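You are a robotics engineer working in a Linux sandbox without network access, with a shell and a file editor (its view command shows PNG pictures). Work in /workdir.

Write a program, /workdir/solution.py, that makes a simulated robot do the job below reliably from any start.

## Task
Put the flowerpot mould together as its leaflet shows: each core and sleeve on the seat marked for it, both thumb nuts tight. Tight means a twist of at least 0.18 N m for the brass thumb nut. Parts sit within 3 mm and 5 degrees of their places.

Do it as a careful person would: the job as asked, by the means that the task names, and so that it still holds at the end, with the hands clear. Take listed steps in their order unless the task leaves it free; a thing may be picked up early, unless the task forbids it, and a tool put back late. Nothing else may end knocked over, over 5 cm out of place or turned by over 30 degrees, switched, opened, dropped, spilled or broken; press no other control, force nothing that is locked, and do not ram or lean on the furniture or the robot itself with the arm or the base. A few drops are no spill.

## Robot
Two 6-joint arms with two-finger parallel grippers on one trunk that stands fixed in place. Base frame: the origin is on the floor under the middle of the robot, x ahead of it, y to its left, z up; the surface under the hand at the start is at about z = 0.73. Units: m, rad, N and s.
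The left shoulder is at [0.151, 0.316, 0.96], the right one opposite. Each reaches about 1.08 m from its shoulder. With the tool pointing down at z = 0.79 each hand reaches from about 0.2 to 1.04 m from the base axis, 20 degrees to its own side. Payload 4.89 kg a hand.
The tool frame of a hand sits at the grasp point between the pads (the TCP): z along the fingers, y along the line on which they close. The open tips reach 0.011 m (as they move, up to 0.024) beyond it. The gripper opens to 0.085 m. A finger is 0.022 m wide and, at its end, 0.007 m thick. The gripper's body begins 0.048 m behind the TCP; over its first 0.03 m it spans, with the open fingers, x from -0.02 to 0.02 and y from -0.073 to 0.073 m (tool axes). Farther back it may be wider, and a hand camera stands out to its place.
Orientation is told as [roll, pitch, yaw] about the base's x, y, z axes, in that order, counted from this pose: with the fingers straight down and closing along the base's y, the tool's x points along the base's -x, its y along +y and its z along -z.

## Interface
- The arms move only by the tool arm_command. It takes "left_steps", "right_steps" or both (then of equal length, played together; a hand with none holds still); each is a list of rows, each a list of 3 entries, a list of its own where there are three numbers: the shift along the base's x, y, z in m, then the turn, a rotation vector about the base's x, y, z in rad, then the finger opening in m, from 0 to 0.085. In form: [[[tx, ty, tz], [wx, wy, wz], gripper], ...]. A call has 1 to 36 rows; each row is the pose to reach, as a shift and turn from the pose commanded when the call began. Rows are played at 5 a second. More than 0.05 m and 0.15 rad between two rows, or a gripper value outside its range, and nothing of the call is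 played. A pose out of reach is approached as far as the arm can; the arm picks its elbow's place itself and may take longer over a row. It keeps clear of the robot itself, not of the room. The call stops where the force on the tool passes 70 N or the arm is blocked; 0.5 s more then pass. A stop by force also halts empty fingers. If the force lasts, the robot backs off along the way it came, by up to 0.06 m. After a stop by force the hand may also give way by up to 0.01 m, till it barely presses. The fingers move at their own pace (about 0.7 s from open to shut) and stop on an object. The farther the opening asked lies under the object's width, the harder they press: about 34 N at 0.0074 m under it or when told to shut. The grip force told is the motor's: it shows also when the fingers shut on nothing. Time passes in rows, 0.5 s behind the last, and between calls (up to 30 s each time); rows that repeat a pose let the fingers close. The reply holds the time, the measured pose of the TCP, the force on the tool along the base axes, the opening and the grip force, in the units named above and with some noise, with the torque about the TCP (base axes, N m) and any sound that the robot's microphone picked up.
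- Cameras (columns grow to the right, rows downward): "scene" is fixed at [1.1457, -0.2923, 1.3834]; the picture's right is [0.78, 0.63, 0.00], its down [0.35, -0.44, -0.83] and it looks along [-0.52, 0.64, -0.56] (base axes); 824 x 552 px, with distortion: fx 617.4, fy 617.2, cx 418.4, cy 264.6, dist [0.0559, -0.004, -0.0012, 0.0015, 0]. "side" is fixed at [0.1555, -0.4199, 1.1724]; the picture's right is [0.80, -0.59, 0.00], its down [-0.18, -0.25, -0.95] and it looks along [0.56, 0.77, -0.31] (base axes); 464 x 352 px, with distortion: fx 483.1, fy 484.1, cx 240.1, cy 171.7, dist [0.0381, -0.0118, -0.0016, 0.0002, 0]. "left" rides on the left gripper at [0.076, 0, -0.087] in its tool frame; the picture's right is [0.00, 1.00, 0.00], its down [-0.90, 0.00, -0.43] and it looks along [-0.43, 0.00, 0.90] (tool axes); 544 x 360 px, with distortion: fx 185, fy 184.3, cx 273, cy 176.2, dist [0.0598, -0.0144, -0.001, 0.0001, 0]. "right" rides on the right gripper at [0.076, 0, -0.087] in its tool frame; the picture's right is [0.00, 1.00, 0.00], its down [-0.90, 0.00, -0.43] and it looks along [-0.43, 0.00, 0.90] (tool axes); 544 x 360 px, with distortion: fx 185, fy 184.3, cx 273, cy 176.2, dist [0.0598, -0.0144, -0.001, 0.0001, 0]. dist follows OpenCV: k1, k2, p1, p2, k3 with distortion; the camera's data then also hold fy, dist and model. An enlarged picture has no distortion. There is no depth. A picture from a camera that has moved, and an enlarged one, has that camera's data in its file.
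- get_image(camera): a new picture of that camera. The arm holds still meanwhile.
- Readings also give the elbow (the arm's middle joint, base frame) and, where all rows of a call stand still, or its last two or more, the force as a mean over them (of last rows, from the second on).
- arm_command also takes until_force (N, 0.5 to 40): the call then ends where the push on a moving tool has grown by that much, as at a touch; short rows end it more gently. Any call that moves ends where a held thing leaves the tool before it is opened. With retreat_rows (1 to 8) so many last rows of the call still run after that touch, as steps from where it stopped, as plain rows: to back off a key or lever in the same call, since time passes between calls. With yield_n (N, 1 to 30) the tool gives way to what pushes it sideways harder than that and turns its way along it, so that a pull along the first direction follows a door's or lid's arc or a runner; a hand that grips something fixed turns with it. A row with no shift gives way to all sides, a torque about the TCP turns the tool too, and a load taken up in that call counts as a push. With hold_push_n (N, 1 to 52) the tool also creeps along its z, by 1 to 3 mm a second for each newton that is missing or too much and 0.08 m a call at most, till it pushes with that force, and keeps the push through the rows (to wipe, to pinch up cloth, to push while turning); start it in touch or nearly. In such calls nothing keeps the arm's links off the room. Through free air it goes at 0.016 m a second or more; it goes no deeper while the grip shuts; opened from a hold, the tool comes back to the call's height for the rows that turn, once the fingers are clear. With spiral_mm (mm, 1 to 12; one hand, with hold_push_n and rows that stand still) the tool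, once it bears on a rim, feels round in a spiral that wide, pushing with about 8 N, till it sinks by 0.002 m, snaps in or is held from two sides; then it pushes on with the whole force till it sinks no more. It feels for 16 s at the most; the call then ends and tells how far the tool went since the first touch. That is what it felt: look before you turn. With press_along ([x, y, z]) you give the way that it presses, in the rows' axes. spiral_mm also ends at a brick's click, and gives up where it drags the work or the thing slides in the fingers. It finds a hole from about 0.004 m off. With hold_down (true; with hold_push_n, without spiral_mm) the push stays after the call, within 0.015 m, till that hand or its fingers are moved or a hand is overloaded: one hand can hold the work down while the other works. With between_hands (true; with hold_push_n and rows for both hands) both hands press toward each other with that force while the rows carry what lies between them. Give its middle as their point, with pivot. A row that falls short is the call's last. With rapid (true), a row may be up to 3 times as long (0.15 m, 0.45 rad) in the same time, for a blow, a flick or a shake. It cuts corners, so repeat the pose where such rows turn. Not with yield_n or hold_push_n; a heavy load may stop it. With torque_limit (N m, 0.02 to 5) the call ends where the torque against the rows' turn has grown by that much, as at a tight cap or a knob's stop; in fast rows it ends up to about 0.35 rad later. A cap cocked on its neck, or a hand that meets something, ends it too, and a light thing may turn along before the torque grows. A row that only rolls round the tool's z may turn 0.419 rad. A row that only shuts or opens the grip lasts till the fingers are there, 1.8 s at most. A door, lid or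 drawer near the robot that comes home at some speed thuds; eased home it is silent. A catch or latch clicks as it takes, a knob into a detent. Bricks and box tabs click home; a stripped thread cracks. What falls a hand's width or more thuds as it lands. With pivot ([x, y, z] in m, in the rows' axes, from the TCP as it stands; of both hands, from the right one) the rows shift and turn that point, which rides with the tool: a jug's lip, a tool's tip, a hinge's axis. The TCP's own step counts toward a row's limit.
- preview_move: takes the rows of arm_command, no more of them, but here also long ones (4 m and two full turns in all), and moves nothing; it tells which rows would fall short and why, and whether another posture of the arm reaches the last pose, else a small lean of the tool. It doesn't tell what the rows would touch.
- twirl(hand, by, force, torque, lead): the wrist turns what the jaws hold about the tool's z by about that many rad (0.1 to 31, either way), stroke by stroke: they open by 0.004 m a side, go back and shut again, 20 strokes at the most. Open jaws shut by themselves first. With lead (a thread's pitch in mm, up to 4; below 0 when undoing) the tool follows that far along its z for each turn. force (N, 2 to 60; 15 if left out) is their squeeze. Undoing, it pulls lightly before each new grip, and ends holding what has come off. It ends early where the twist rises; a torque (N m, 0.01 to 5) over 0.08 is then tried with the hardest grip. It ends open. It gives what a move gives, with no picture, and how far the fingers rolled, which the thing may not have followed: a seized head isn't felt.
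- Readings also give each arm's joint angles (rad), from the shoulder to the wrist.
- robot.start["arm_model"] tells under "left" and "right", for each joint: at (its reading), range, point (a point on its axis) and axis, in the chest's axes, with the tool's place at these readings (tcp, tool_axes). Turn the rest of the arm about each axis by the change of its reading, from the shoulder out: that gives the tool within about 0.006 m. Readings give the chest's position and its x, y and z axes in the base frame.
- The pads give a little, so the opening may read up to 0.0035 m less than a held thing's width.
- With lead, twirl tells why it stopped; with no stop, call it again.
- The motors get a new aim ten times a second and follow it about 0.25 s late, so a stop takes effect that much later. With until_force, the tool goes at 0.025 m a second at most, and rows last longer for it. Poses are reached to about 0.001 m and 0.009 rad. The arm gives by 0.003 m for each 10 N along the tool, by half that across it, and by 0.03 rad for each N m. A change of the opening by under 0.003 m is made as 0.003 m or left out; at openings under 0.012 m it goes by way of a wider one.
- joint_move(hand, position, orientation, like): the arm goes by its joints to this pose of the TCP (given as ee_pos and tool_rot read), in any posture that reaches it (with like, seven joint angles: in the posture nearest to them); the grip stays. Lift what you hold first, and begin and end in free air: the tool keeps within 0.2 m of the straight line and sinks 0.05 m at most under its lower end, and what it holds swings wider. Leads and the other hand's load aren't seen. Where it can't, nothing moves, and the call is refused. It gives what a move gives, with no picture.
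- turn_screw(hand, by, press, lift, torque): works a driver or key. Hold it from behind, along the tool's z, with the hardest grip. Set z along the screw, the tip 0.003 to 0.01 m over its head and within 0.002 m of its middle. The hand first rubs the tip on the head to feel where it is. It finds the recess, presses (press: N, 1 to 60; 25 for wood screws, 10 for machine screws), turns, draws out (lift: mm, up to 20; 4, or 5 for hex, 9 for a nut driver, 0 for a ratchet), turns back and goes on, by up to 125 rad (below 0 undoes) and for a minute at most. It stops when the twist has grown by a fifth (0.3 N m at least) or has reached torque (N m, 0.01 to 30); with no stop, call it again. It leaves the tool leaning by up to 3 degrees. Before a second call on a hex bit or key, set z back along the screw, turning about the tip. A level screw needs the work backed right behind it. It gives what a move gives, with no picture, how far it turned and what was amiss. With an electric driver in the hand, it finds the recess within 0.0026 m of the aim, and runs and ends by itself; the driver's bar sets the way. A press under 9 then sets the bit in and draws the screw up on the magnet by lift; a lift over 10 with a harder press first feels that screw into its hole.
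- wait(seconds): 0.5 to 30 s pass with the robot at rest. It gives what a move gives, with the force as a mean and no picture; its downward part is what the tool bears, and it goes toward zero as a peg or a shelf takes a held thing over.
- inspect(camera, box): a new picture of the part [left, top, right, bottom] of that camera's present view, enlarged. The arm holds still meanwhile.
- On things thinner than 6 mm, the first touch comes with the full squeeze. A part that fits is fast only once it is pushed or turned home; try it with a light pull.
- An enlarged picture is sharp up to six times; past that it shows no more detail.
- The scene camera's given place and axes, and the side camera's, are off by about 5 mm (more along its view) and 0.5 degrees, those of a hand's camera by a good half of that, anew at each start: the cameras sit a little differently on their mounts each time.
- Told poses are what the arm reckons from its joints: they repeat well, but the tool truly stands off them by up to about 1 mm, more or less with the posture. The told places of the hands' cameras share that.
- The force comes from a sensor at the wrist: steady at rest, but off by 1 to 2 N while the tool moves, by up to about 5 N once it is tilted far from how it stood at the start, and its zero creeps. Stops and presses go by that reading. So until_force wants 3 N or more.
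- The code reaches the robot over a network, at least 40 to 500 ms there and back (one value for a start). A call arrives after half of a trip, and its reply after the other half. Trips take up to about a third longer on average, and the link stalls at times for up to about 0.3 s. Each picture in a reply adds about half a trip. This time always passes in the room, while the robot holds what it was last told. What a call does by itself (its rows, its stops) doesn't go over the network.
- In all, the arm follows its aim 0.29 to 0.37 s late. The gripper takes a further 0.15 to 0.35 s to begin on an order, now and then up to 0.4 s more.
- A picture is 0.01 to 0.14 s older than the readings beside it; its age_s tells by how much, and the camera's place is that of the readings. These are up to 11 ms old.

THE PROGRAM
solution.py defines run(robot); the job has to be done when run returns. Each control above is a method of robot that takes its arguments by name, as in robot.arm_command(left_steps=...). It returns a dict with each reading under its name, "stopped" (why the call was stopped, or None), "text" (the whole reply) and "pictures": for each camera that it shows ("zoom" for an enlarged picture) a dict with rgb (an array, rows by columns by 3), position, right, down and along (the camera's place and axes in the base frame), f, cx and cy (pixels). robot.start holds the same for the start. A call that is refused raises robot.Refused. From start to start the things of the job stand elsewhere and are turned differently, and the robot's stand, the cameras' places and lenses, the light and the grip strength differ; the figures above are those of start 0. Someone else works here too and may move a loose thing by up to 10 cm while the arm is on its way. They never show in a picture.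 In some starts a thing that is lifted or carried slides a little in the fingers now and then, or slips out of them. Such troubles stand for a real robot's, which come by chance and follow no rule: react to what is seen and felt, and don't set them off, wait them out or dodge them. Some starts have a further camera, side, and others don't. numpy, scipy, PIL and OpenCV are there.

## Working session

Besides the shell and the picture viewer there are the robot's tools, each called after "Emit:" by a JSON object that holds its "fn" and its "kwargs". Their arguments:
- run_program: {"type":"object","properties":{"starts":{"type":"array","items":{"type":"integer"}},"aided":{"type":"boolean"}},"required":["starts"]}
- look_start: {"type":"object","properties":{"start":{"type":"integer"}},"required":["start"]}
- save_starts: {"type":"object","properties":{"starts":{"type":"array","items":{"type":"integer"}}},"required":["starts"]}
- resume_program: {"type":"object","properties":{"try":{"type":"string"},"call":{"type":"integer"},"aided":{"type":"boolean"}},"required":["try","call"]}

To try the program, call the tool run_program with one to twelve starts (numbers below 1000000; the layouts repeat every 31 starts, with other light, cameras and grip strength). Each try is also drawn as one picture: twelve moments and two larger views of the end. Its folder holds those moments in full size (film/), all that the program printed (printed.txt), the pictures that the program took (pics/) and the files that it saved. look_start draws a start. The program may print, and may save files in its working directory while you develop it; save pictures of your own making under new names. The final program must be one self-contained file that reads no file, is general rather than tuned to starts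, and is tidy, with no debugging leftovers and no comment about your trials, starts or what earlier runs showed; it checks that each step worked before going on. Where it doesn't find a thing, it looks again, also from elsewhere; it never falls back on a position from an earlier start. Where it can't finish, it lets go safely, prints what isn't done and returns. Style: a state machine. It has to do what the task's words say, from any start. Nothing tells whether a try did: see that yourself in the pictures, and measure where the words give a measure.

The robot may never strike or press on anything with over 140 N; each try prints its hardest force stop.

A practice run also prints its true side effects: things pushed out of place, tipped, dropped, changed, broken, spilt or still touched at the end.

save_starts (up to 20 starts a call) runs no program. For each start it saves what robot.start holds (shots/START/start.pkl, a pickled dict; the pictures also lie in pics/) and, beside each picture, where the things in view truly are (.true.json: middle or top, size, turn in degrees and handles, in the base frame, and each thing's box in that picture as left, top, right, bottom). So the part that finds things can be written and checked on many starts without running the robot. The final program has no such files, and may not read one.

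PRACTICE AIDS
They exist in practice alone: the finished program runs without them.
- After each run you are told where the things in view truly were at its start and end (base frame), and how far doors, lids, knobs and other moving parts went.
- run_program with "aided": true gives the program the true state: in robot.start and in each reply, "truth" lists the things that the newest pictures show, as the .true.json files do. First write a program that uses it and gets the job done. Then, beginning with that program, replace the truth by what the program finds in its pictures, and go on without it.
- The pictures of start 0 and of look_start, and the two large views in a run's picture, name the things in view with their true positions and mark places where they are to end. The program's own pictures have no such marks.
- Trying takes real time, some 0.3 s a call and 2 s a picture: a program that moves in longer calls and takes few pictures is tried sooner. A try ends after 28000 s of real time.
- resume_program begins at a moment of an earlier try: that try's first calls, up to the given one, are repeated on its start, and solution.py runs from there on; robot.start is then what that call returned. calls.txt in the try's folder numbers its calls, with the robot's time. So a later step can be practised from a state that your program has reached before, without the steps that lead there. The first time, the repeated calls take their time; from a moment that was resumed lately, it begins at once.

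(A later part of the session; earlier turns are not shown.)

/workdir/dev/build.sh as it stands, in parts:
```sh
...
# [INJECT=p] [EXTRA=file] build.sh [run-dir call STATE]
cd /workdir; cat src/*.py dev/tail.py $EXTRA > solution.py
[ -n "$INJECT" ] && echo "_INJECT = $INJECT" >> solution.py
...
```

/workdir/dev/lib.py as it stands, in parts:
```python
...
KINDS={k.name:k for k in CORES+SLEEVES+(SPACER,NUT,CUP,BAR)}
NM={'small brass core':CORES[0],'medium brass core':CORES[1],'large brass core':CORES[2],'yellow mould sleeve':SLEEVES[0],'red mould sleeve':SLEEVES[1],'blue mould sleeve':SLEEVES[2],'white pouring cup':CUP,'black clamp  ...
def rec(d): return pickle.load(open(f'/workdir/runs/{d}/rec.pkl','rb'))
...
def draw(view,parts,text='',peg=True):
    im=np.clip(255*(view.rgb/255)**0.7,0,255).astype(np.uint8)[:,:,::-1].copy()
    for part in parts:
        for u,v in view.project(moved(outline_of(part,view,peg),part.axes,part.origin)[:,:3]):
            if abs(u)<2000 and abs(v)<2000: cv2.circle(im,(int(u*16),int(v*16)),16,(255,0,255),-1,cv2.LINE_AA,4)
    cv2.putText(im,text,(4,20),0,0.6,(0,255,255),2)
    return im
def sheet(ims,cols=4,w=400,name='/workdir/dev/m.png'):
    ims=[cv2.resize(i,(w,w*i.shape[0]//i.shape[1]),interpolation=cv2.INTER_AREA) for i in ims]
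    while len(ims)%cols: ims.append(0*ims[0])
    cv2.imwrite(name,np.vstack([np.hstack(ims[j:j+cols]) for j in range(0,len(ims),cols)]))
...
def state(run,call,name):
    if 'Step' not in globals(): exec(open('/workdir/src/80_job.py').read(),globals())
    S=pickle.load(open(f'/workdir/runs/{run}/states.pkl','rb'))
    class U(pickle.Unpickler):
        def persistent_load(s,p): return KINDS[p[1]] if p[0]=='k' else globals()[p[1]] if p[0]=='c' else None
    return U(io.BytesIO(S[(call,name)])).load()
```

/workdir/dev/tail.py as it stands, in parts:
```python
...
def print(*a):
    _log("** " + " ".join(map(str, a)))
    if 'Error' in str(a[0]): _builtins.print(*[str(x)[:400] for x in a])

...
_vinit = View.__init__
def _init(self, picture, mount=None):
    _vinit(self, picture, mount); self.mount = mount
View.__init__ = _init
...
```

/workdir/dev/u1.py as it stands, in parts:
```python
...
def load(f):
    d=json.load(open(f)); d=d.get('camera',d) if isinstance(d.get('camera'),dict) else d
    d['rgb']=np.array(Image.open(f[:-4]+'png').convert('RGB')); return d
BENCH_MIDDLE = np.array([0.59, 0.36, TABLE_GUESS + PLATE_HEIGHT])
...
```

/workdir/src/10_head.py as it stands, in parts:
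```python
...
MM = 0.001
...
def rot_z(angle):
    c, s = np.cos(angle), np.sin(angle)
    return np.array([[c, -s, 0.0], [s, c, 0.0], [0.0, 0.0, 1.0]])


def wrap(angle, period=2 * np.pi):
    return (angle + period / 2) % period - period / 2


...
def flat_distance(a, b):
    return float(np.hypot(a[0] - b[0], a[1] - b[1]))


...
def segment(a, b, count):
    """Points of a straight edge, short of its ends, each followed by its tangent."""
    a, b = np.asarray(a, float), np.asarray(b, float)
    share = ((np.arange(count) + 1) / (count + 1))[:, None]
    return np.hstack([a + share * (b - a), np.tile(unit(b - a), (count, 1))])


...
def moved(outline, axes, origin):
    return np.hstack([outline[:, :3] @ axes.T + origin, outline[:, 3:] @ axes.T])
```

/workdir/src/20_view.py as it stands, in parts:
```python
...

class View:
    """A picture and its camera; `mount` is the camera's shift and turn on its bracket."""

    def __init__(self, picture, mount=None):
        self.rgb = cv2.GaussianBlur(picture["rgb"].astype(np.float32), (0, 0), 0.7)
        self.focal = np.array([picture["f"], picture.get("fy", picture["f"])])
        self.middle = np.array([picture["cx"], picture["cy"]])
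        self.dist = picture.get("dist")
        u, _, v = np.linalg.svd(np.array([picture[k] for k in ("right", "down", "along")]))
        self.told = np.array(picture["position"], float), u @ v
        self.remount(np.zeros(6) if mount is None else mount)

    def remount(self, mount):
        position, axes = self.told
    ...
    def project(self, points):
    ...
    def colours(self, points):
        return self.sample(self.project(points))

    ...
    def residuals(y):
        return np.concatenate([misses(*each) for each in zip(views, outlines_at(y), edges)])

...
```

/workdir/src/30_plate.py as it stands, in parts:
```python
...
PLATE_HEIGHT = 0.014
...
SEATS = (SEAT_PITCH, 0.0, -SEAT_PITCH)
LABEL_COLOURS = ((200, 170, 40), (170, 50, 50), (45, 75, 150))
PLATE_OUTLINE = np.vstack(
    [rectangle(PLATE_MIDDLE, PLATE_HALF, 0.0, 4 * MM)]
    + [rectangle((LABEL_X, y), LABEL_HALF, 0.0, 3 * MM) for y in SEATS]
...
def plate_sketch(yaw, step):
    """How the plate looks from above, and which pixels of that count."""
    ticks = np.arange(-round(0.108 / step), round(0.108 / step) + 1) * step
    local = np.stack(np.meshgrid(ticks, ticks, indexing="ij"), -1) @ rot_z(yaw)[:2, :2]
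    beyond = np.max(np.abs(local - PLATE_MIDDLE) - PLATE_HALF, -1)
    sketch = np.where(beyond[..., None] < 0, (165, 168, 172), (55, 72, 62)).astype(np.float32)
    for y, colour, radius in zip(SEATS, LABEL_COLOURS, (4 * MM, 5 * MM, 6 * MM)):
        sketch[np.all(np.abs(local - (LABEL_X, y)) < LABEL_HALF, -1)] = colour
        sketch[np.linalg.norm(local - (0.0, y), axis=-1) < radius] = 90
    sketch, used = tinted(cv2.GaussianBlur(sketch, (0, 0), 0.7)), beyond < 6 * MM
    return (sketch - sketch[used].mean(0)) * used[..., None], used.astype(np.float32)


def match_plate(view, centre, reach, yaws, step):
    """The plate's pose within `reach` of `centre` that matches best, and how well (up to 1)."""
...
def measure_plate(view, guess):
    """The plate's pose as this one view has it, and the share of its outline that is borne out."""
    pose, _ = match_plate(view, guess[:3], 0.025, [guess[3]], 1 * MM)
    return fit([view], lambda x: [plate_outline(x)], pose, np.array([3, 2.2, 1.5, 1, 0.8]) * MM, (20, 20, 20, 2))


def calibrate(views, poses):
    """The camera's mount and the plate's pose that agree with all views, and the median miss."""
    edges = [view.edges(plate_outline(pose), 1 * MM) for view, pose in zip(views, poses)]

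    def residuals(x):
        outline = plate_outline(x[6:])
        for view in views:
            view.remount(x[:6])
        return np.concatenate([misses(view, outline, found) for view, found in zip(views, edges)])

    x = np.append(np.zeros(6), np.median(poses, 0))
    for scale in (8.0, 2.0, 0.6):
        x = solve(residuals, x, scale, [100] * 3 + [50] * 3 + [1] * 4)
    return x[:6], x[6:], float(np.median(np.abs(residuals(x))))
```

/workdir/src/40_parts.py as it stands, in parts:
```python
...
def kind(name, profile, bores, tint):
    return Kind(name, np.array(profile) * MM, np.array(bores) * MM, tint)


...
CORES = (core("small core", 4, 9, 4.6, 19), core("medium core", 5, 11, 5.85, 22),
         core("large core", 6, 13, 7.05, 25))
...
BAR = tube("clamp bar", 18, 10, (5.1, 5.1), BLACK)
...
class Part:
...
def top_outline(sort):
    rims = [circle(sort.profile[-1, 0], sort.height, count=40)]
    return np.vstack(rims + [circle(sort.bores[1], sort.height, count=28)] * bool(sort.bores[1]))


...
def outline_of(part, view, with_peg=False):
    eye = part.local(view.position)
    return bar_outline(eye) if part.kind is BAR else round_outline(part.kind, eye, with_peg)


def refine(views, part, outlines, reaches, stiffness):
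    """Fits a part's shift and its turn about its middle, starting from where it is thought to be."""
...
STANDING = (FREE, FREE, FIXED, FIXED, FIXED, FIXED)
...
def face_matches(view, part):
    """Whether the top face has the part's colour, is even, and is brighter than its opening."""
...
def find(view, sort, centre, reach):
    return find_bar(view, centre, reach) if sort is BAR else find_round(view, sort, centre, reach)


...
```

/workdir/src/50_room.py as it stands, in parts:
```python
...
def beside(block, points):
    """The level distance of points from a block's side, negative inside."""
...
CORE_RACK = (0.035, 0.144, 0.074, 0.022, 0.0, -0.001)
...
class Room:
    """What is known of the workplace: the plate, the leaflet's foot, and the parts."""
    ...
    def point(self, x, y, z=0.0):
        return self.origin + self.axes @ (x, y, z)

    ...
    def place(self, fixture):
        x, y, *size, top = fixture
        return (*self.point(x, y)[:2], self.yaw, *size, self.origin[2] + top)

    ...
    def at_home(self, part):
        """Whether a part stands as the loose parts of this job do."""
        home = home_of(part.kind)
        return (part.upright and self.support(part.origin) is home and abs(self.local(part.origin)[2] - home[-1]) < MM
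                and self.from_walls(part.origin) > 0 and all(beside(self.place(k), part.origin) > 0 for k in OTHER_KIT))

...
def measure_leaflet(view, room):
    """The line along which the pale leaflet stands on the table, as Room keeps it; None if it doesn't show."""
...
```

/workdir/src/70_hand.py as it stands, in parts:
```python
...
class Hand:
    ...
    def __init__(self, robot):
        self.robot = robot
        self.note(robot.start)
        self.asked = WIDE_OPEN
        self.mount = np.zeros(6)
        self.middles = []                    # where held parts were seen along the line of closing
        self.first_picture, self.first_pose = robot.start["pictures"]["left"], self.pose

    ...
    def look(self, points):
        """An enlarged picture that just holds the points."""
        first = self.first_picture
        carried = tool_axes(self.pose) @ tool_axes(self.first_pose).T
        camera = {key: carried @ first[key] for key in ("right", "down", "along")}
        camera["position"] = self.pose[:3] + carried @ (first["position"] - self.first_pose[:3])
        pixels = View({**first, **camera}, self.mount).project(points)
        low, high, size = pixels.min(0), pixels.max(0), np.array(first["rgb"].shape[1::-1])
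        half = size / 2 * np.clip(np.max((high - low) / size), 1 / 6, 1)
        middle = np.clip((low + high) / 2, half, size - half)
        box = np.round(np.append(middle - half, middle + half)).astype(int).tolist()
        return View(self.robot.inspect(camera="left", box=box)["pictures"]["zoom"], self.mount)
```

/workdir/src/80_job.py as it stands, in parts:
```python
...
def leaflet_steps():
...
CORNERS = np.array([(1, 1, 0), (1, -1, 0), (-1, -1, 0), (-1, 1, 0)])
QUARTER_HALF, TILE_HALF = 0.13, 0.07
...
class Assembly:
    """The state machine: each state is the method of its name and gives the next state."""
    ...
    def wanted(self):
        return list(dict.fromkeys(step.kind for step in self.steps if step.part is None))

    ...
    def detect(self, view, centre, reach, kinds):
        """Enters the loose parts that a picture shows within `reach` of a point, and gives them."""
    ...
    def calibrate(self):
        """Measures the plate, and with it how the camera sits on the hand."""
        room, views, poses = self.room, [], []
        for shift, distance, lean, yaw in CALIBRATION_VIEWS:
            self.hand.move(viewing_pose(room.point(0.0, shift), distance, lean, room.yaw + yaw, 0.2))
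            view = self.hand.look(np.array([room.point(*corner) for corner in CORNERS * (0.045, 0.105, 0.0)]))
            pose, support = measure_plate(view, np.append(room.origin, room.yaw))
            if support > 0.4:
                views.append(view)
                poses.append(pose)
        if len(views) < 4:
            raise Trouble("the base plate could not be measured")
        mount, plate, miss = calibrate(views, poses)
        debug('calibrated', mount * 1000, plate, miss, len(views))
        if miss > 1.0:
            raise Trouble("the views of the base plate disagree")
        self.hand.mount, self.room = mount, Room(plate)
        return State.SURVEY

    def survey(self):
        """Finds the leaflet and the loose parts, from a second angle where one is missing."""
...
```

View /workdir/dev/m.png

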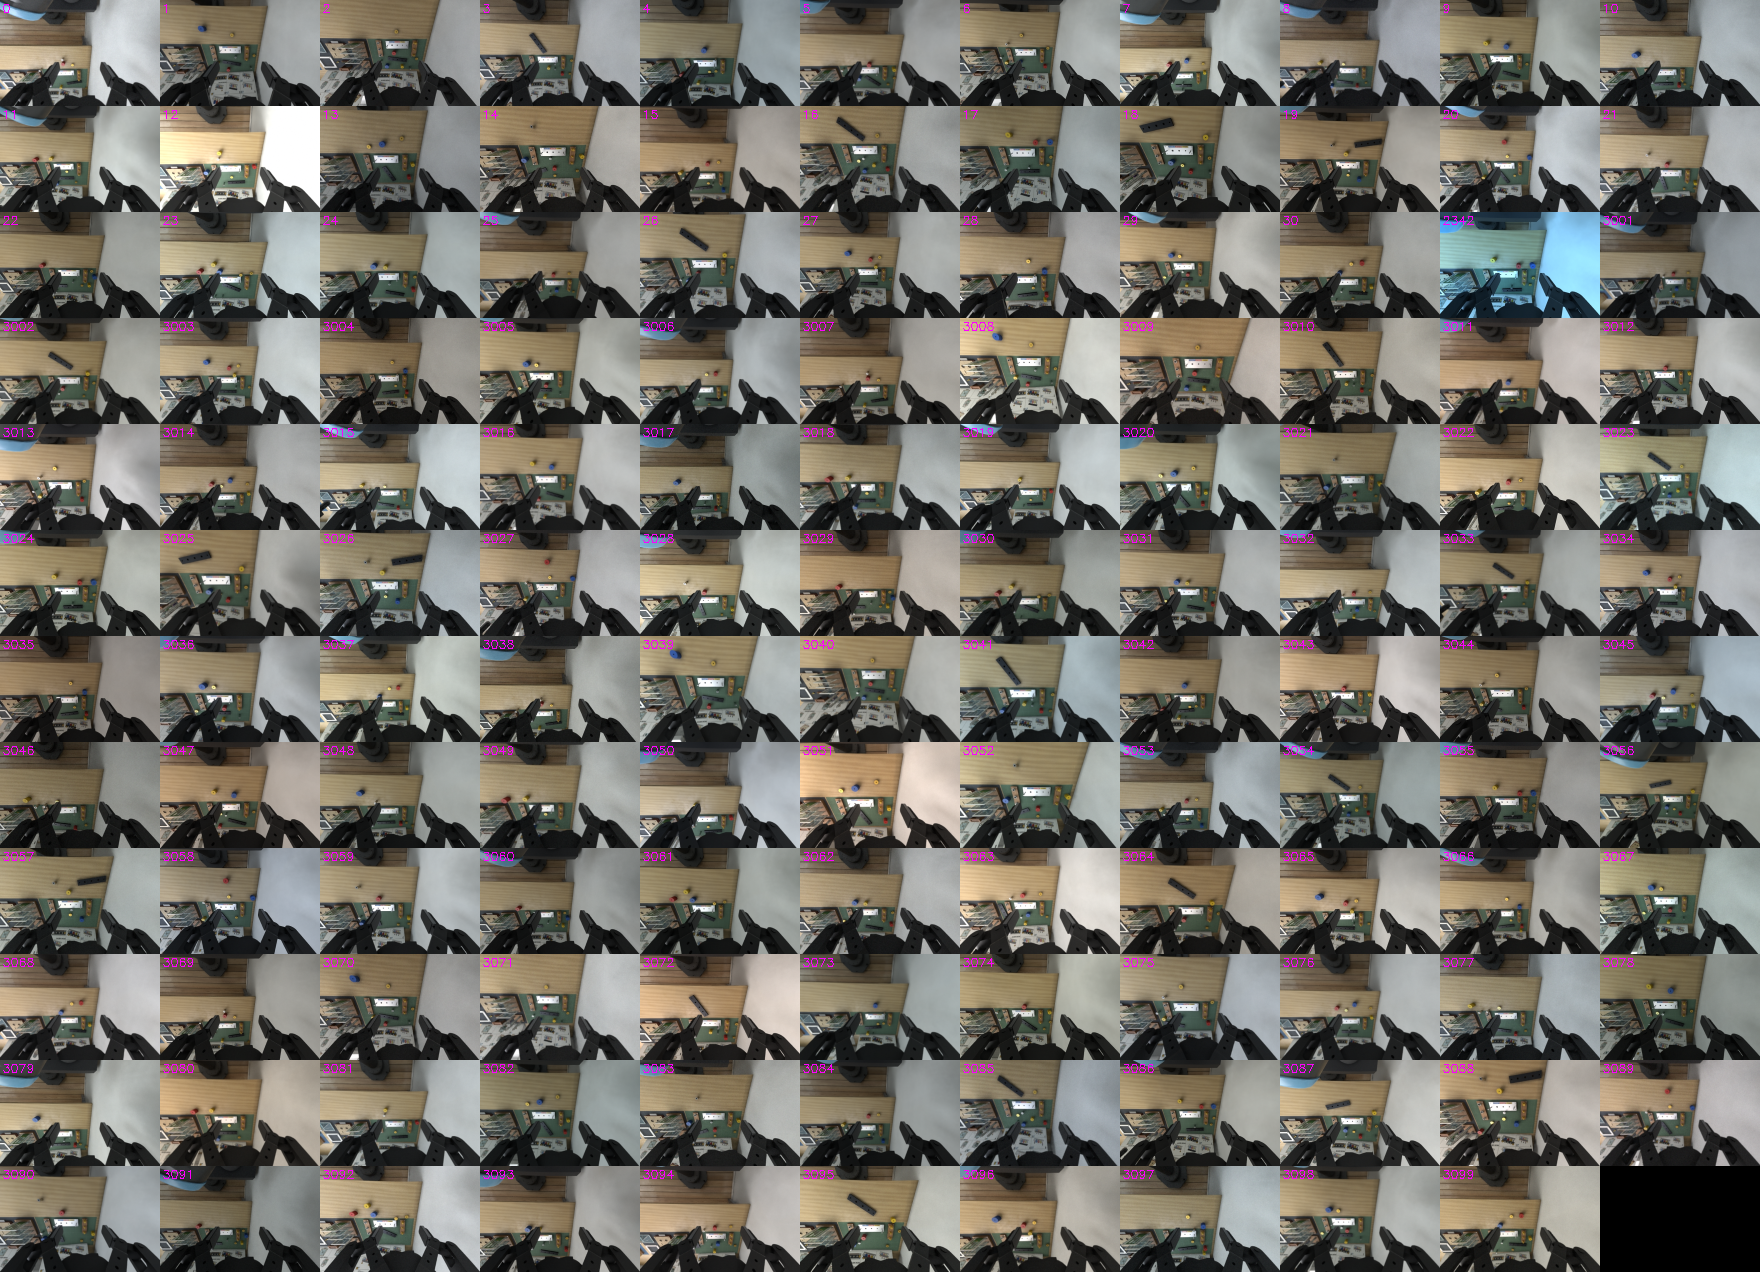

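```bash
cd /workdir && cp -r src dev/src_v2 && python3 - <<'EOF'
import re
def sub(f,a,b):
    s=open(f).read(); assert s.count(a)==1,(f,a,s.count(a)); open(f,'w').write(s.replace(a,b))
sub('src/20_view.py','''class View:
    """A picture and its camera; `mount` is the camera's shift and turn on its bracket."""

    def __init__(self, picture, mount=None):
        self.rgb = cv2.GaussianBlur(picture["rgb"].astype(np.float32), (0, 0), 0.7)
''','''def balanced(rgb, gains):
    """A picture with each colour scaled by its gain; a colour at the camera's limit counts as the brightest."""
    scaled = (rgb * gains).astype(np.float32)
    at_limit = np.clip((rgb.astype(np.float32) - 235) / 18, 0, 1)
    return scaled + at_limit * (scaled.max(-1, keepdims=True) - scaled)


class View:
    """A picture and its camera; `mount` is the camera's shift and turn on its bracket."""

    def __init__(self, picture, mount=None, gains=1.0):
        self.rgb = cv2.GaussianBlur(balanced(picture["rgb"], gains), (0, 0), 0.7)
''')
sub('src/30_plate.py','''LABEL_COLOURS = ((200, 170, 40), (170, 50, 50), (45, 75, 150))
''','''LABEL_COLOURS = ((200, 170, 40), (170, 50, 50), (45, 75, 150))
PLATE_COLOUR, MAT_COLOUR = (165, 168, 172), (62, 79, 67)
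''')
sub('src/30_plate.py','(165, 168, 172), (55, 72, 62))','PLATE_COLOUR, MAT_COLOUR)')
sub('src/30_plate.py','''    return x[:6], x[6:], float(np.median(np.abs(residuals(x))))
''','''    return x[:6], x[6:], float(np.median(np.abs(residuals(x))))


def colour_gains(views, plate):
    """The gains that give the mat beside the plate its own colour, whatever the light and the camera."""
    strip = moved(segment((0.045, -0.1, -PLATE_HEIGHT), (0.045, 0.1, -PLATE_HEIGHT), 50), rot_z(plate[3]), plate[:3])
    return MAT_COLOUR / np.maximum(np.median([view.colours(strip[:, :3]) for view in views], (0, 1)), 1.0)
''')
sub('src/70_hand.py','''        self.mount = np.zeros(6)
''','''        self.mount, self.gains = np.zeros(6), np.ones(3)
''')
sub('src/70_hand.py','''["pictures"]["zoom"], self.mount)''','''["pictures"]["zoom"], self.mount, self.gains)''')
sub('src/80_job.py','''        """Measures the plate, and with it how the camera sits on the hand."""''','''        """Measures the plate, and with it how the camera sits on the hand and how it sees colours."""''')
sub('src/80_job.py','''        self.hand.mount, self.room = mount, Room(plate)
''','''        self.hand.mount, self.room = mount, Room(plate)
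        self.hand.gains *= colour_gains(views, plate)
        debug('gains', self.hand.gains * 100)
''')
sub('dev/tail.py','''def _init(self, picture, mount=None):
    _vinit(self, picture, mount); self.mount = mount''','''def _init(self, picture, mount=None, gains=1.0):
    _vinit(self, picture, mount, gains); self.mount = mount''')
EOF
cat > dev/u4.py <<'EOF'
# survey detection on recorded pictures, with synthetic camera faults
src=open('/workdir/dev/u1.py').read().split("if __name__")[0]; exec(src)
def debug(*a): pass
exec(open('/workdir/src/80_job.py').read())
S=pickle.load(open('/workdir/dev/setups.pkl','rb'))
rng=np.random.default_rng(0)
FAULTS={'none':{}, 'blue':dict(g=(0.75,1.1,1.4)), 'orange':dict(g=(1.4,1.05,0.7)), 'green':dict(g=(0.8,1.3,0.8)), 'pink':dict(g=(1.25,0.8,1.2)),
 'bright':dict(g=1.6),'bright2':dict(g=2.1),'dark':dict(g=0.5,n=1.5),'dark2':dict(g=0.3,n=2),'blur':dict(b=1.5),'blur2':dict(b=2.5),'noise':dict(n=8),'noise2':dict(n=14)}
def degrade(rgb,g=1.0,b=0,n=0):
    im=rgb.astype(np.float32)*np.float32(g)
    if b: im=cv2.GaussianBlur(im,(0,0),b)
    if n: im=im+rng.normal(0,n,im.shape)
    return np.clip(np.round(im),0,255).astype(np.uint8)
def pic(f,fault):
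    d=load(f); d['rgb']=degrade(d['rgb'],**FAULTS[fault]); return d
def prepare(run,fault):
    s=S[run]; fs=s['fs']
    v=View(pic(fs[0],fault))
    guess,score=match_plate(v, BENCH_MIDDLE, 0.22, wrap(np.arange(60) * np.pi / 30), 3 * MM)
    p=measure_plate(v,guess)[0]
    views,poses=[],[]
    for f in fs[1:8]:
        v=View(pic(f,fault)); pose,sup=measure_plate(v,p)
        if sup>0.4: views.append(v); poses.append(pose)
    if len(views)<4: return None,f'views {len(views)} score {score:.2f}'
    mount,plate,miss=calibrate(views,poses)
    gains=colour_gains(views,plate)
    return (mount,plate,gains),f'score {score:.2f} n{len(views)} miss {miss:.2f} dplate {np.abs(plate-s["plate"])[:3].max()*1000:.1f} gains {np.round(gains,2).tolist()}'
def survey(run,fault):
    s=S[run]; fs=s['fs']
    cal,text=prepare(run,fault)
    if cal is None: return text
    mount,plate,gains=cal
    job=Assembly.__new__(Assembly); job.steps=leaflet_steps(); job.room=room=Room(plate)
    V=lambda f: View(pic(f,fault),mount,gains)
    line=measure_leaflet(V(fs[8]),room)
    if line: room.leaflet=line
    k=9
    for corner in CORNERS:
        centre=room.point(*(QUARTER_HALF * corner + (0.02, 0.0, -PLATE_HEIGHT)))
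        job.detect(V(fs[k]),centre,QUARTER_HALF+0.01,[BAR]); k+=1
        for tile in centre + QUARTER_HALF / 2 * CORNERS @ room.axes.T:
            job.detect(V(fs[k]),tile,TILE_HALF,[x for x in job.wanted() if x is not BAR]); k+=1
    missed=[t['name'] for t in s['truth'] if not any(p.kind is NM[t['name']] and flat_distance(p.origin,t['centre'])<0.004 for p in room.parts)]
    false=[(p.kind.name,np.round(p.origin[:2],3).tolist(),round(float(p.support),2)) for p in room.parts if not any(p.kind is NM[t['name']] and flat_distance(p.origin,t['centre'])<0.004 for t in s['truth'])]
    return f"{text} leaf {np.round(line,2).tolist() if line else None} missed {missed} false {false}"
if __name__=='__main__':
    runs=[r for r in S if r[:3] in ('016','017','024','029')]
    sel=eval('runs'+sys.argv[2]) if len(sys.argv)>2 else runs
    for fault in sys.argv[1].split(','):
        for run in sel: print(fault,run,survey(run,fault),flush=True)
EOF
time python3 dev/u4.py none | cut -c1-250
```

```text
none 016_start31 score 0.78 n7 miss 0.20 dplate 0.0 gains [0.94, 0.95, 0.95] leaf [0.27, 0.0, 0.19] missed [] false []
none 016_start34 score 0.81 n7 miss 0.18 dplate 0.0 gains [0.91, 0.91, 0.93] leaf [0.27, -0.02, 0.21] missed [] false []
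none 016_start36 score 0.82 n7 miss 0.19 dplate 0.0 gains [1.03, 1.0, 1.0] leaf [0.26, 0.03, 0.22] missed [] false []
none 016_start50 score 0.85 n7 miss 0.20 dplate 0.0 gains [1.13, 1.09, 1.02] leaf [0.27, 0.06, 0.23] missed [] false []
none 016_start51 score 0.83 n7 miss 0.17 dplate 0.0 gains [0.93, 0.9, 0.86] leaf [0.27, -0.05, 0.16] missed [] false []
none 016_start53 score 0.82 n7 miss 0.24 dplate 0.0 gains [1.04, 1.02, 0.99] leaf [0.26, 0.02, 0.23] missed [] false []
none 016_start56 score 0.81 n7 miss 0.20 dplate 0.0 gains [0.9, 0.96, 1.0] leaf [0.26, -0.06, 0.21] missed [] false []
none 016_start59 score 0.81 n7 miss 0.20 dplate 0.0 gains [1.11, 1.07, 1.07] leaf [0.28, -0.03, 0.23] missed [] false []
none 017_start62 score 0.76 n7 miss 0.20 dplate 0.0 gains [1.16, 1.17, 1.22] leaf [0.27, 0.01, 0.19] missed ['yellow mould sleeve', 'black clamp bar'] false [('clamp bar', [0.855, 0.399], 0.99), ('yellow sleeve', [0.913, 0.238], 0.99)]
none 017_start65 score 0.84 n7 miss 0.19 dplate 0.0 gains [0.99, 1.03, 1.06] leaf [0.27, -0.03, 0.21] missed [] false []
none 017_start81 score 0.86 n7 miss 0.22 dplate 0.0 gains [0.89, 0.9, 0.89] leaf [0.27, 0.07, 0.23] missed [] false []
none 017_start82 score 0.87 n7 miss 0.22 dplate 0.0 gains [0.87, 0.87, 0.87] leaf [0.27, -0.05, 0.17] missed [] false []
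none 017_start87 score 0.82 n7 miss 0.16 dplate 0.0 gains [1.12, 1.09, 1.06] leaf [0.26, -0.06, 0.21] missed [] false []
none 017_start89 score 0.80 n7 miss 0.27 dplate 0.0 gains [0.83, 0.84, 0.85] leaf [0.21, 0.07, 0.18] missed [] false []
none 024_start1023 score 0.79 n7 miss 0.17 dplate 0.0 gains [1.2, 1.18, 1.16] leaf [0.27, 0.0, 0.19] missed [] false []
none 024_start1105 score 0.85 n7 miss 0.22 dplate 0.0 gains [0.76, 0.83, 0.87] leaf [0.27, -0.05, 0.16] missed [] false []
none 024_start1210 score 0.87 n7 miss 0.21 dplate 0.0 gains [0.94, 0.91, 0.87] leaf [0.27, -0.09, 0.23] missed ['small brass core', 'black clamp bar'] false [('large core', [0.541, 0.549], 0.7)]
none 024_start1309 score 0.79 n7 miss 0.22 dplate 0.0 gains [0.88, 0.87, 0.84] leaf [0.26, 0.06, 0.24] missed [] false []
none 024_start1417 score 0.82 n7 miss 0.24 dplate 0.0 gains [0.91, 0.91, 0.89] leaf [0.26, 0.02, 0.23] missed [] false []
none 024_start1526 score 0.79 n7 miss 0.20 dplate 0.0 gains [1.18, 1.17, 1.18] leaf [0.26, 0.06, 0.23] missed [] false []
none 029_start2003 score 0.87 n7 miss 0.18 dplate 0.0 gains [0.82, 0.82, 0.8] leaf [0.27, 0.06, 0.23] missed [] false []
none 029_start2118 score 0.83 n7 miss 0.14 dplate 0.0 gains [1.0, 1.03, 1.06] leaf [0.25, -0.09, 0.17] missed ['small brass core'] false [('large core', [0.69, 0.448], 0.72)]
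none 029_start2231 score 0.82 n7 miss 0.16 dplate 0.0 gains [0.87, 0.88, 0.88] leaf [0.28, -0.07, 0.22] missed [] false []
none 029_start2342 score 0.85 n7 miss 0.18 dplate 0.0 gains [1.23, 0.81, 0.64] leaf [0.25, 0.04, 0.23] missed [] false []
none 029_start2460 score 0.85 n7 miss 0.17 dplate 0.0 gains [1.14, 1.1, 1.07] leaf [0.29, 0.04, 0.19] missed [] false []
none 029_start2577 score 0.81 n7 miss 0.21 dplate 0.0 gains [0.94, 0.93, 0.92] leaf [0.27, 0.03, 0.23] missed [] false []
real	4m44.479s
user	4m39.379s
sys	0m3.151s
```

```bash
cd /workdir && export OMP_NUM_THREADS=1 OPENBLAS_NUM_THREADS=1; (python3 dev/u4.py blue,orange,green,pink,bright,bright2 '[1:24:6]' > dev/a.out 2>&1 &  python3 dev/u4.py dark,dark2,blur,blur2,noise,noise2 '[1:24:6]' > dev/b.out 2>&1; wait); cat dev/a.out dev/b.out | sed 's/brass //g; s/mould //g; s/white pouring //g; s/black clamp //g; s/steel //g' | cut -c1-330
```

```text
blue 016_start34 score 0.78 n7 miss 0.18 dplate 0.0 gains [1.21, 0.83, 0.66] leaf [0.27, -0.02, 0.21] missed [] false []
blue 016_start59 score 0.80 n7 miss 0.20 dplate 0.0 gains [1.48, 0.98, 0.76] leaf [0.28, -0.03, 0.23] missed [] false []
blue 017_start89 score 0.78 n7 miss 0.27 dplate 0.0 gains [1.1, 0.77, 0.61] leaf [0.21, 0.07, 0.18] missed [] false []
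blue 024_start1526 score 0.76 n7 miss 0.20 dplate 0.0 gains [1.57, 1.06, 0.85] leaf [0.26, 0.06, 0.23] missed [] false []
orange 016_start34 score 0.77 n7 miss 0.17 dplate 0.0 gains [0.65, 0.87, 1.33] leaf [0.27, -0.02, 0.21] missed [] false []
orange 016_start59 score 0.80 n7 miss 0.20 dplate 0.0 gains [0.79, 1.02, 1.53] leaf [0.28, -0.03, 0.23] missed [] false []
orange 017_start89 score 0.78 n7 miss 0.27 dplate 0.0 gains [0.59, 0.8, 1.22] leaf [0.21, 0.07, 0.18] missed [] false []
orange 024_start1526 score 0.77 n7 miss 0.20 dplate 0.0 gains [0.84, 1.12, 1.69] leaf [0.26, 0.06, 0.23] missed [] false []
green 016_start34 score 0.79 n7 miss 0.18 dplate 0.0 gains [1.14, 0.7, 1.16] leaf [0.27, -0.02, 0.21] missed [] false []
green 016_start59 score 0.80 n7 miss 0.20 dplate 0.0 gains [1.38, 0.82, 1.34] leaf [0.28, -0.03, 0.23] missed [] false []
green 017_start89 score 0.79 n7 miss 0.27 dplate 0.0 gains [1.03, 0.65, 1.06] leaf [0.21, 0.07, 0.18] missed [] false []
green 024_start1526 score 0.77 n7 miss 0.21 dplate 0.0 gains [1.47, 0.9, 1.48] leaf [0.26, 0.06, 0.23] missed [] false []
pink 016_start34 score 0.80 n7 miss 0.18 dplate 0.0 gains [0.73, 1.14, 0.78] leaf [0.27, -0.02, 0.21] missed [] false []
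pink 016_start59 score 0.81 n7 miss 0.20 dplate 0.0 gains [0.89, 1.34, 0.89] leaf [0.28, -0.03, 0.23] missed [] false []
pink 017_start89 score 0.80 n7 miss 0.27 dplate 0.0 gains [0.66, 1.05, 0.71] leaf [0.21, 0.07, 0.18] missed [] false []
pink 024_start1526 score 0.79 n7 miss 0.20 dplate 0.0 gains [0.94, 1.46, 0.99] leaf [0.26, 0.06, 0.23] missed [] false []
bright 016_start34 score 0.78 n7 miss 0.17 dplate 0.1 gains [0.57, 0.57, 0.58] leaf [0.27, -0.02, 0.21] missed [] false []
bright 016_start59 score 0.80 n7 miss 0.19 dplate 0.0 gains [0.69, 0.67, 0.67] leaf [0.28, -0.03, 0.23] missed [] false []
bright 017_start89 score 0.78 n7 miss 0.30 dplate 0.1 gains [0.52, 0.52, 0.53] leaf [0.21, 0.07, 0.18] missed ['cup', 'cup', 'cup'] false []
bright 024_start1526 score 0.80 n7 miss 0.20 dplate 0.0 gains [0.73, 0.73, 0.74] leaf [0.26, 0.06, 0.23] missed [] false []
bright2 016_start34 score 0.75 n7 miss 0.17 dplate 0.1 gains [0.43, 0.43, 0.44] leaf [0.27, -0.02, 0.21] missed [] false []
bright2 016_start59 score 0.78 n7 miss 0.21 dplate 0.1 gains [0.53, 0.51, 0.51] leaf [0.28, -0.03, 0.23] missed [] false []
bright2 017_start89 score 0.72 n7 miss 0.47 dplate 0.2 gains [0.39, 0.4, 0.4] leaf [0.21, 0.07, 0.18] missed ['small core', 'cup', 'cup', 'cup', 'thumb nut'] false []
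bright2 024_start1526 score 0.77 n7 miss 0.21 dplate 0.1 gains [0.56, 0.56, 0.56] leaf [0.26, 0.06, 0.23] missed [] false []
dark 016_start34 score 0.81 n7 miss 0.18 dplate 0.0 gains [1.82, 1.83, 1.85] leaf [0.27, -0.02, 0.21] missed [] false [('clamp bar', [0.646, 0.11], 0.62)]
dark 016_start59 score 0.81 n7 miss 0.20 dplate 0.0 gains [2.23, 2.15, 2.14] leaf [0.28, -0.03, 0.23] missed [] false []
dark 017_start89 score 0.81 n7 miss 0.27 dplate 0.0 gains [1.66, 1.68, 1.7] leaf [0.21, 0.07, 0.18] missed [] false []
dark 024_start1526 score 0.79 n7 miss 0.21 dplate 0.0 gains [2.35, 2.34, 2.38] leaf [0.26, 0.06, 0.23] missed [] false []
dark2 016_start34 score 0.81 n7 miss 0.17 dplate 0.0 gains [3.02, 3.05, 3.1] leaf [0.27, -0.03, 0.21] missed [] false []
dark2 016_start59 score 0.81 n7 miss 0.20 dplate 0.0 gains [3.72, 3.62, 3.6] leaf [0.28, -0.03, 0.23] missed [] false [('clamp bar', [0.645, 0.059], 0.73)]
dark2 017_start89 score 0.80 n7 miss 0.27 dplate 0.0 gains [2.75, 2.83, 2.84] leaf [0.21, 0.07, 0.18] missed ['bar'] false [('clamp bar', [0.751, 0.256], 0.81)]
dark2 024_start1526 score 0.78 n7 miss 0.21 dplate 0.0 gains [3.92, 3.91, 3.96] leaf [0.26, 0.06, 0.23] missed [] false []
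blur 016_start34 score 0.84 n7 miss 0.19 dplate 0.1 gains [0.91, 0.92, 0.92] leaf [0.27, -0.03, 0.21] missed [] false []
blur 016_start59 score 0.84 n7 miss 0.23 dplate 0.0 gains [1.11, 1.07, 1.07] leaf [0.28, -0.02, 0.23] missed [] false []
blur 017_start89 score 0.82 n7 miss 0.28 dplate 0.0 gains [0.83, 0.84, 0.85] leaf [0.21, 0.07, 0.18] missed [] false []
blur 024_start1526 score 0.80 n7 miss 0.21 dplate 0.0 gains [1.17, 1.17, 1.18] leaf [0.26, 0.07, 0.23] missed ['cup', 'cup'] false []
blur2 016_start34 score 0.85 n7 miss 0.32 dplate 0.2 gains [0.9, 0.91, 0.92] leaf [0.27, -0.03, 0.21] missed ['small core', 'cup', 'cup', 'cup', 'spacer', 'spacer'] false []
blur2 016_start59 score 0.84 n7 miss 0.33 dplate 0.0 gains [1.11, 1.07, 1.07] leaf [0.28, -0.02, 0.23] missed ['small core', 'cup', 'red sleeve', 'cup', 'cup', 'bar', 'spacer'] false []
blur2 017_start89 score 0.82 n7 miss 0.45 dplate 0.0 gains [0.82, 0.84, 0.84] leaf [0.21, 0.07, 0.18] missed ['cup', 'red sleeve', 'cup', 'cup', 'spacer', 'thumb nut'] false []
blur2 024_start1526 score 0.79 n7 miss 0.33 dplate 0.1 gains [1.17, 1.16, 1.18] leaf [0.26, 0.07, 0.21] missed ['small core', 'cup', 'red sleeve', 'cup', 'cup', 'spacer', 'spacer'] false []
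noise 016_start34 score 0.80 n7 miss 0.18 dplate 0.0 gains [0.91, 0.91, 0.93] leaf [0.27, -0.02, 0.21] missed [] false [('clamp bar', [0.646, 0.11], 0.74)]
noise 016_start59 score 0.80 n7 miss 0.20 dplate 0.0 gains [1.12, 1.09, 1.08] leaf [0.28, -0.03, 0.23] missed ['bar'] false [('clamp bar', [0.788, 0.264], 0.74)]
noise 017_start89 score 0.80 n7 miss 0.27 dplate 0.0 gains [0.83, 0.84, 0.86] leaf [0.21, 0.07, 0.18] missed ['bar'] false [('clamp bar', [0.751, 0.256], 0.8)]
noise 024_start1526 score 0.78 n7 miss 0.21 dplate 0.0 gains [1.19, 1.18, 1.2] leaf [0.26, 0.06, 0.23] missed [] false []
noise2 016_start34 score 0.79 n7 miss 0.17 dplate 0.0 gains [0.9, 0.92, 0.92] leaf [0.27, -0.02, 0.21] missed ['small core'] false [('clamp bar', [0.645, 0.244], 0.64), ('large core', [0.621, 0.5], 0.7)]
noise2 016_start59 score 0.78 n7 miss 0.21 dplate 0.0 gains [1.15, 1.11, 1.1] leaf [0.28, -0.03, 0.23] missed ['bar'] false [('clamp bar', [0.788, 0.264], 0.81)]
noise2 017_start89 score 0.78 n7 miss 0.28 dplate 0.0 gains [0.84, 0.84, 0.85] leaf [0.21, 0.07, 0.18] missed ['small core', 'bar'] false [('clamp bar', [0.751, 0.256], 0.74), ('medium core', [0.624, 0.452], 0.68)]
noise2 024_start1526 score 0.76 n7 miss 0.21 dplate 0.0 gains [1.17, 1.17, 1.18] leaf [0.26, 0.07, 0.23] missed ['small core'] false [('clamp bar', [0.746, 0.414], 0.64), ('large core', [0.721, 0.456], 0.68)]
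```

```bash
cd /workdir && cat > dev/u5.py <<'EOF'
src=open('/workdir/dev/u4.py').read().split("if __name__")[0]; exec(src)
for run in list(S)[16:]:
    fs=S[run]['fs']; out=[]
    for f in (fs[3],fs[9],fs[10],fs[20],fs[35],fs[50]):
        v=View(load(f)); out.append(np.median(np.linalg.norm(np.diff(v.rgb[::4],axis=1),axis=2)))
    print(run,np.round(out,2))
for fault in ('dark','dark2','noise','noise2'):
    run='016_start34'; fs=S[run]['fs']; g={'dark':1.85,'dark2':3}.get(fault,1)
    print(fault,[round(float(np.median(np.linalg.norm(np.diff(View(pic(f,fault),None,g).rgb[::4],axis=1),axis=2))),2) for f in (fs[3],fs[9],fs[10],fs[20],fs[35],fs[50])])
EOF
python3 dev/u5.py
```

```text
Traceback (most recent call last):
  File "/workdir/dev/u5.py", line 1, in <module>
    src=open('/workdir/dev/u4.py').read().split("if __name__")[0]; exec(src)
                                                                   ~~~~^^^^^
  File "<string>", line 2
    src=open('/workdir/dev/u1.py').read().split("
                                                ^
SyntaxError: unterminated string literal (detected at line 2)
```

```bash
cd /workdir && sed -i "1s/.*/src=open('\/workdir\/dev\/u4.py').read().rsplit('if __name__',1)[0]; exec(src)/" dev/u5.py && sed -i 's/np.round(out,2))/np.round(np.array(out,float),2).tolist())/' dev/u5.py && python3 dev/u5.py
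```

```text
016_start31 [1.06, 1.24, 0.89, 1.07, 1.04, 0.85]
016_start34 [0.85, 1.01, 0.64, 0.86, 0.55, 0.61]
016_start36 [1.78, 2.18, 1.68, 1.84, 1.59, 1.6]
016_start50 [1.25, 1.47, 1.06, 1.32, 1.07, 1.21]
016_start51 [1.01, 1.11, 0.75, 1.01, 0.79, 0.92]
016_start53 [1.74, 2.03, 1.67, 1.72, 1.69, 1.59]
016_start56 [1.43, 1.72, 1.3, 1.52, 1.28, 1.34]
016_start59 [0.86, 1.04, 0.72, 0.89, 0.68, 0.71]
017_start62 [0.83, 0.96, 0.68, 0.87, 0.75, 0.76]
017_start65 [0.95, 1.1, 0.76, 0.98, 0.7, 0.89]
017_start81 [1.56, 1.76, 1.31, 1.61, 1.31, 1.5]
017_start82 [0.79, 0.97, 0.53, 0.89, 0.6, 0.74]
017_start87 [1.01, 1.17, 0.87, 1.08, 0.83, 1.0]
017_start89 [0.95, 1.06, 0.63, 0.91, 0.62, 0.82]
024_start1023 [1.88, 2.06, 1.76, 1.91, 1.75, 1.87]
024_start1105 [1.86, 2.02, 1.59, 1.84, 1.64, 1.8]
024_start1210 [1.28, 1.48, 1.07, 1.24, 1.03, 1.1]
024_start1309 [1.21, 1.42, 0.98, 1.26, 0.93, 1.11]
024_start1417 [1.66, 1.92, 1.57, 1.66, 1.48, 1.51]
024_start1526 [0.91, 1.07, 0.74, 0.92, 0.71, 0.75]
029_start2003 [1.62, 1.89, 1.39, 1.64, 1.38, 1.54]
029_start2118 [1.93, 2.09, 1.76, 1.88, 1.71, 1.9]
029_start2231 [1.45, 1.73, 1.31, 1.51, 1.26, 1.3]
029_start2342 [0.85, 1.22, 0.65, 0.86, 0.55, 0.97]
029_start2460 [0.92, 1.05, 0.66, 1.01, 0.66, 0.88]
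029_start2577 [0.97, 1.06, 0.67, 0.94, 0.62, 0.63]
dark [2.04, 2.22, 1.9, 2.05, 1.8, 1.88]
dark2 [3.89, 4.09, 3.78, 3.89, 3.68, 3.74]
noise [5.05, 5.25, 4.93, 5.05, 4.82, 4.91]
noise2 [8.51, 8.82, 8.48, 8.51, 8.28, 8.33]
```

```bash
cd /workdir && python3 - <<'EOF'
def sub(f,a,b):
    s=open(f).read(); assert s.count(a)==1,(f,a,s.count(a)); open(f,'w').write(s.replace(a,b))
sub('src/20_view.py','''class View:''','''def smoothed(rgb):
    """A picture blurred as little as its grain allows."""
    for sigma in (0.7, 0.9, 1.1, 1.3, 1.6):
        smooth = cv2.GaussianBlur(rgb, (0, 0), sigma)
        if np.median(np.linalg.norm(np.diff(smooth[::4], axis=1), axis=2)) < 2.0:
            break
    return smooth


class View:''')
sub('src/20_view.py','''cv2.GaussianBlur(balanced(picture["rgb"], gains), (0, 0), 0.7)''','''smoothed(balanced(picture["rgb"], gains))''')
EOF
export OMP_NUM_THREADS=1 OPENBLAS_NUM_THREADS=1; (python3 dev/u4.py dark,dark2 '[1:24:3]' > dev/a.out 2>&1 &  python3 dev/u4.py noise,noise2 '[1:24:3]' > dev/b.out 2>&1; wait); cat dev/a.out dev/b.out | sed 's/brass //g; s/mould //g; s/white pouring //g; s/black clamp //g; s/steel //g; s/gains.*leaf/leaf/' | cut -c1-330
```

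```text
dark 016_start34 score 0.81 n7 miss 0.18 dplate 0.0 leaf [0.27, -0.03, 0.21] missed [] false []
dark 016_start51 score 0.83 n7 miss 0.17 dplate 0.0 leaf [0.27, -0.05, 0.16] missed [] false []
dark 016_start59 score 0.81 n7 miss 0.20 dplate 0.0 leaf [0.28, -0.03, 0.23] missed [] false []
dark 017_start81 score 0.86 n7 miss 0.22 dplate 0.0 leaf [0.27, 0.07, 0.23] missed [] false []
dark 017_start89 score 0.81 n7 miss 0.26 dplate 0.0 leaf [0.21, 0.07, 0.18] missed [] false []
dark 024_start1210 score 0.87 n7 miss 0.22 dplate 0.0 leaf [0.27, -0.09, 0.23] missed ['small core', 'bar'] false [('medium core', [0.537, 0.548], 0.72)]
dark 024_start1526 score 0.79 n7 miss 0.20 dplate 0.0 leaf [0.26, 0.06, 0.23] missed [] false []
dark 029_start2231 score 0.82 n7 miss 0.16 dplate 0.0 leaf [0.28, -0.07, 0.22] missed [] false []
dark2 016_start34 score 0.81 n7 miss 0.18 dplate 0.0 leaf [0.27, -0.03, 0.21] missed [] false []
dark2 016_start51 score 0.83 n7 miss 0.17 dplate 0.0 leaf [0.27, -0.05, 0.17] missed ['small core'] false [('large core', [0.59, 0.449], 0.68)]
dark2 016_start59 score 0.81 n7 miss 0.20 dplate 0.0 leaf [0.28, -0.02, 0.23] missed [] false []
dark2 017_start81 score 0.86 n7 miss 0.22 dplate 0.0 leaf [0.27, 0.07, 0.23] missed [] false []
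dark2 017_start89 score 0.80 n7 miss 0.27 dplate 0.0 leaf [0.21, 0.07, 0.18] missed [] false []
dark2 024_start1210 score 0.87 n7 miss 0.22 dplate 0.0 leaf [0.27, -0.09, 0.23] missed ['bar'] false []
dark2 024_start1526 score 0.78 n7 miss 0.21 dplate 0.0 leaf [0.26, 0.07, 0.23] missed ['small core', 'cup'] false [('large core', [0.739, 0.45], 0.68)]
dark2 029_start2231 score 0.82 n7 miss 0.15 dplate 0.0 leaf [0.28, -0.07, 0.22] missed [] false []
noise 016_start34 score 0.83 n7 miss 0.18 dplate 0.0 leaf [0.27, -0.03, 0.21] missed [] false []
noise 016_start51 score 0.85 n7 miss 0.17 dplate 0.0 leaf [0.27, -0.05, 0.17] missed [] false []
noise 016_start59 score 0.83 n7 miss 0.21 dplate 0.0 leaf [0.28, -0.02, 0.23] missed [] false []
noise 017_start81 score 0.88 n7 miss 0.23 dplate 0.0 leaf [0.27, 0.07, 0.23] missed [] false []
noise 017_start89 score 0.82 n7 miss 0.26 dplate 0.0 leaf [0.21, 0.07, 0.18] missed [] false []
noise 024_start1210 score 0.88 n7 miss 0.22 dplate 0.0 leaf [0.27, -0.1, 0.23] missed [] false []
noise 024_start1526 score 0.79 n7 miss 0.20 dplate 0.0 leaf [0.26, 0.07, 0.23] missed ['cup'] false []
noise 029_start2231 score 0.83 n7 miss 0.17 dplate 0.0 leaf [0.28, -0.07, 0.22] missed [] false []
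noise2 016_start34 score 0.83 n7 miss 0.20 dplate 0.1 leaf [0.27, -0.03, 0.21] missed [] false []
noise2 016_start51 score 0.85 n7 miss 0.19 dplate 0.0 leaf [0.27, -0.05, 0.17] missed [] false []
noise2 016_start59 score 0.83 n7 miss 0.22 dplate 0.0 leaf [0.28, -0.02, 0.23] missed [] false []
noise2 017_start81 score 0.87 n7 miss 0.26 dplate 0.0 leaf [0.27, 0.07, 0.23] missed [] false []
noise2 017_start89 score 0.82 n7 miss 0.28 dplate 0.0 leaf [0.21, 0.07, 0.18] missed [] false []
noise2 024_start1210 score 0.88 n7 miss 0.25 dplate 0.0 leaf [0.27, -0.09, 0.23] missed [] false []
noise2 024_start1526 score 0.79 n7 miss 0.22 dplate 0.0 leaf [0.26, 0.07, 0.23] missed ['small core', 'cup'] false [('large core', [0.739, 0.45], 0.68)]
noise2 029_start2231 score 0.83 n7 miss 0.20 dplate 0.0 leaf [0.28, -0.07, 0.22] missed [] false []
```

```bash
cd /workdir && cat > dev/u6.py <<'EOF'
src=open('/workdir/dev/u4.py').read().rsplit('if __name__',1)[0]; exec(src)
ims=[]
for run,fault in (('024_start1210','none'),('029_start2118','none'),('024_start1526','noise2')):
    s=S[run]; fs=s['fs']; (mount,plate,gains),_=prepare(run,fault); room=Room(plate); k=9
    for corner in CORNERS:
        centre=room.point(*(QUARTER_HALF * corner + (0.02, 0.0, -PLATE_HEIGHT))); k+=1
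        for tile in centre + QUARTER_HALF / 2 * CORNERS @ room.axes.T:
            v=View(pic(fs[k],fault),mount,gains); k+=1
            if beside(room.place(CORE_RACK),tile)>0.1: continue
            found=[p for sort in CORES for p in find(v,sort,np.append(tile[:2],plate[2]-0.001),TILE_HALF) if room.at_home(p)]
            t=[t for t in s['truth'] if 'small' in t['name']][0]
            real=Part(CORES[0],np.array([*t['centre'][:2],plate[2]-0.001]))
            if np.abs(real.origin-tile)[:2].max()<TILE_HALF:
                real=refine([v],real,[top_outline(CORES[0])],(1.2,0.8,0.6),STANDING)
                full=lambda p: refine([v],p,[outline_of(p,v)],(0.8,0.6),STANDING).support
                print(run,k,'real',round(real.support,2),round(full(real),2),face_matches(v,real),[(p.kind.name,np.round(p.origin[:2],3).tolist(),round(float(p.support),2),round(float(full(p)),2)) for p in found])
                im=draw(v,[p for p in found],peg=False); u,w=v.project(real.origin).astype(int)
                pad=cv2.copyMakeBorder(im,100,100,100,100,0); raw=cv2.copyMakeBorder(draw(v,[]),100,100,100,100,0)
                ims+= [cv2.resize(x[w+40:w+160,u+40:u+160],(400,400),interpolation=cv2.INTER_CUBIC) for x in (raw,pad)]
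sheet(ims,4,400)
EOF
python3 dev/u6.py
```

```text
024_start1210 14 real 0.88 0.73 True [('small core', [0.535, 0.549], 0.7, 0.73), ('medium core', [0.59, 0.549], 0.72, 0.69), ('large core', [0.541, 0.549], 0.7, 0.28)]
029_start2118 14 real 0.88 0.76 True [('small core', [0.684, 0.449], 0.72, 0.75), ('medium core', [0.739, 0.449], 0.75, 0.72), ('large core', [0.69, 0.448], 0.72, 0.48)]
024_start1526 14 real 0.72 0.63 True [('small core', [0.734, 0.45], 0.65, 0.68), ('medium core', [0.788, 0.45], 0.75, 0.68)]
```

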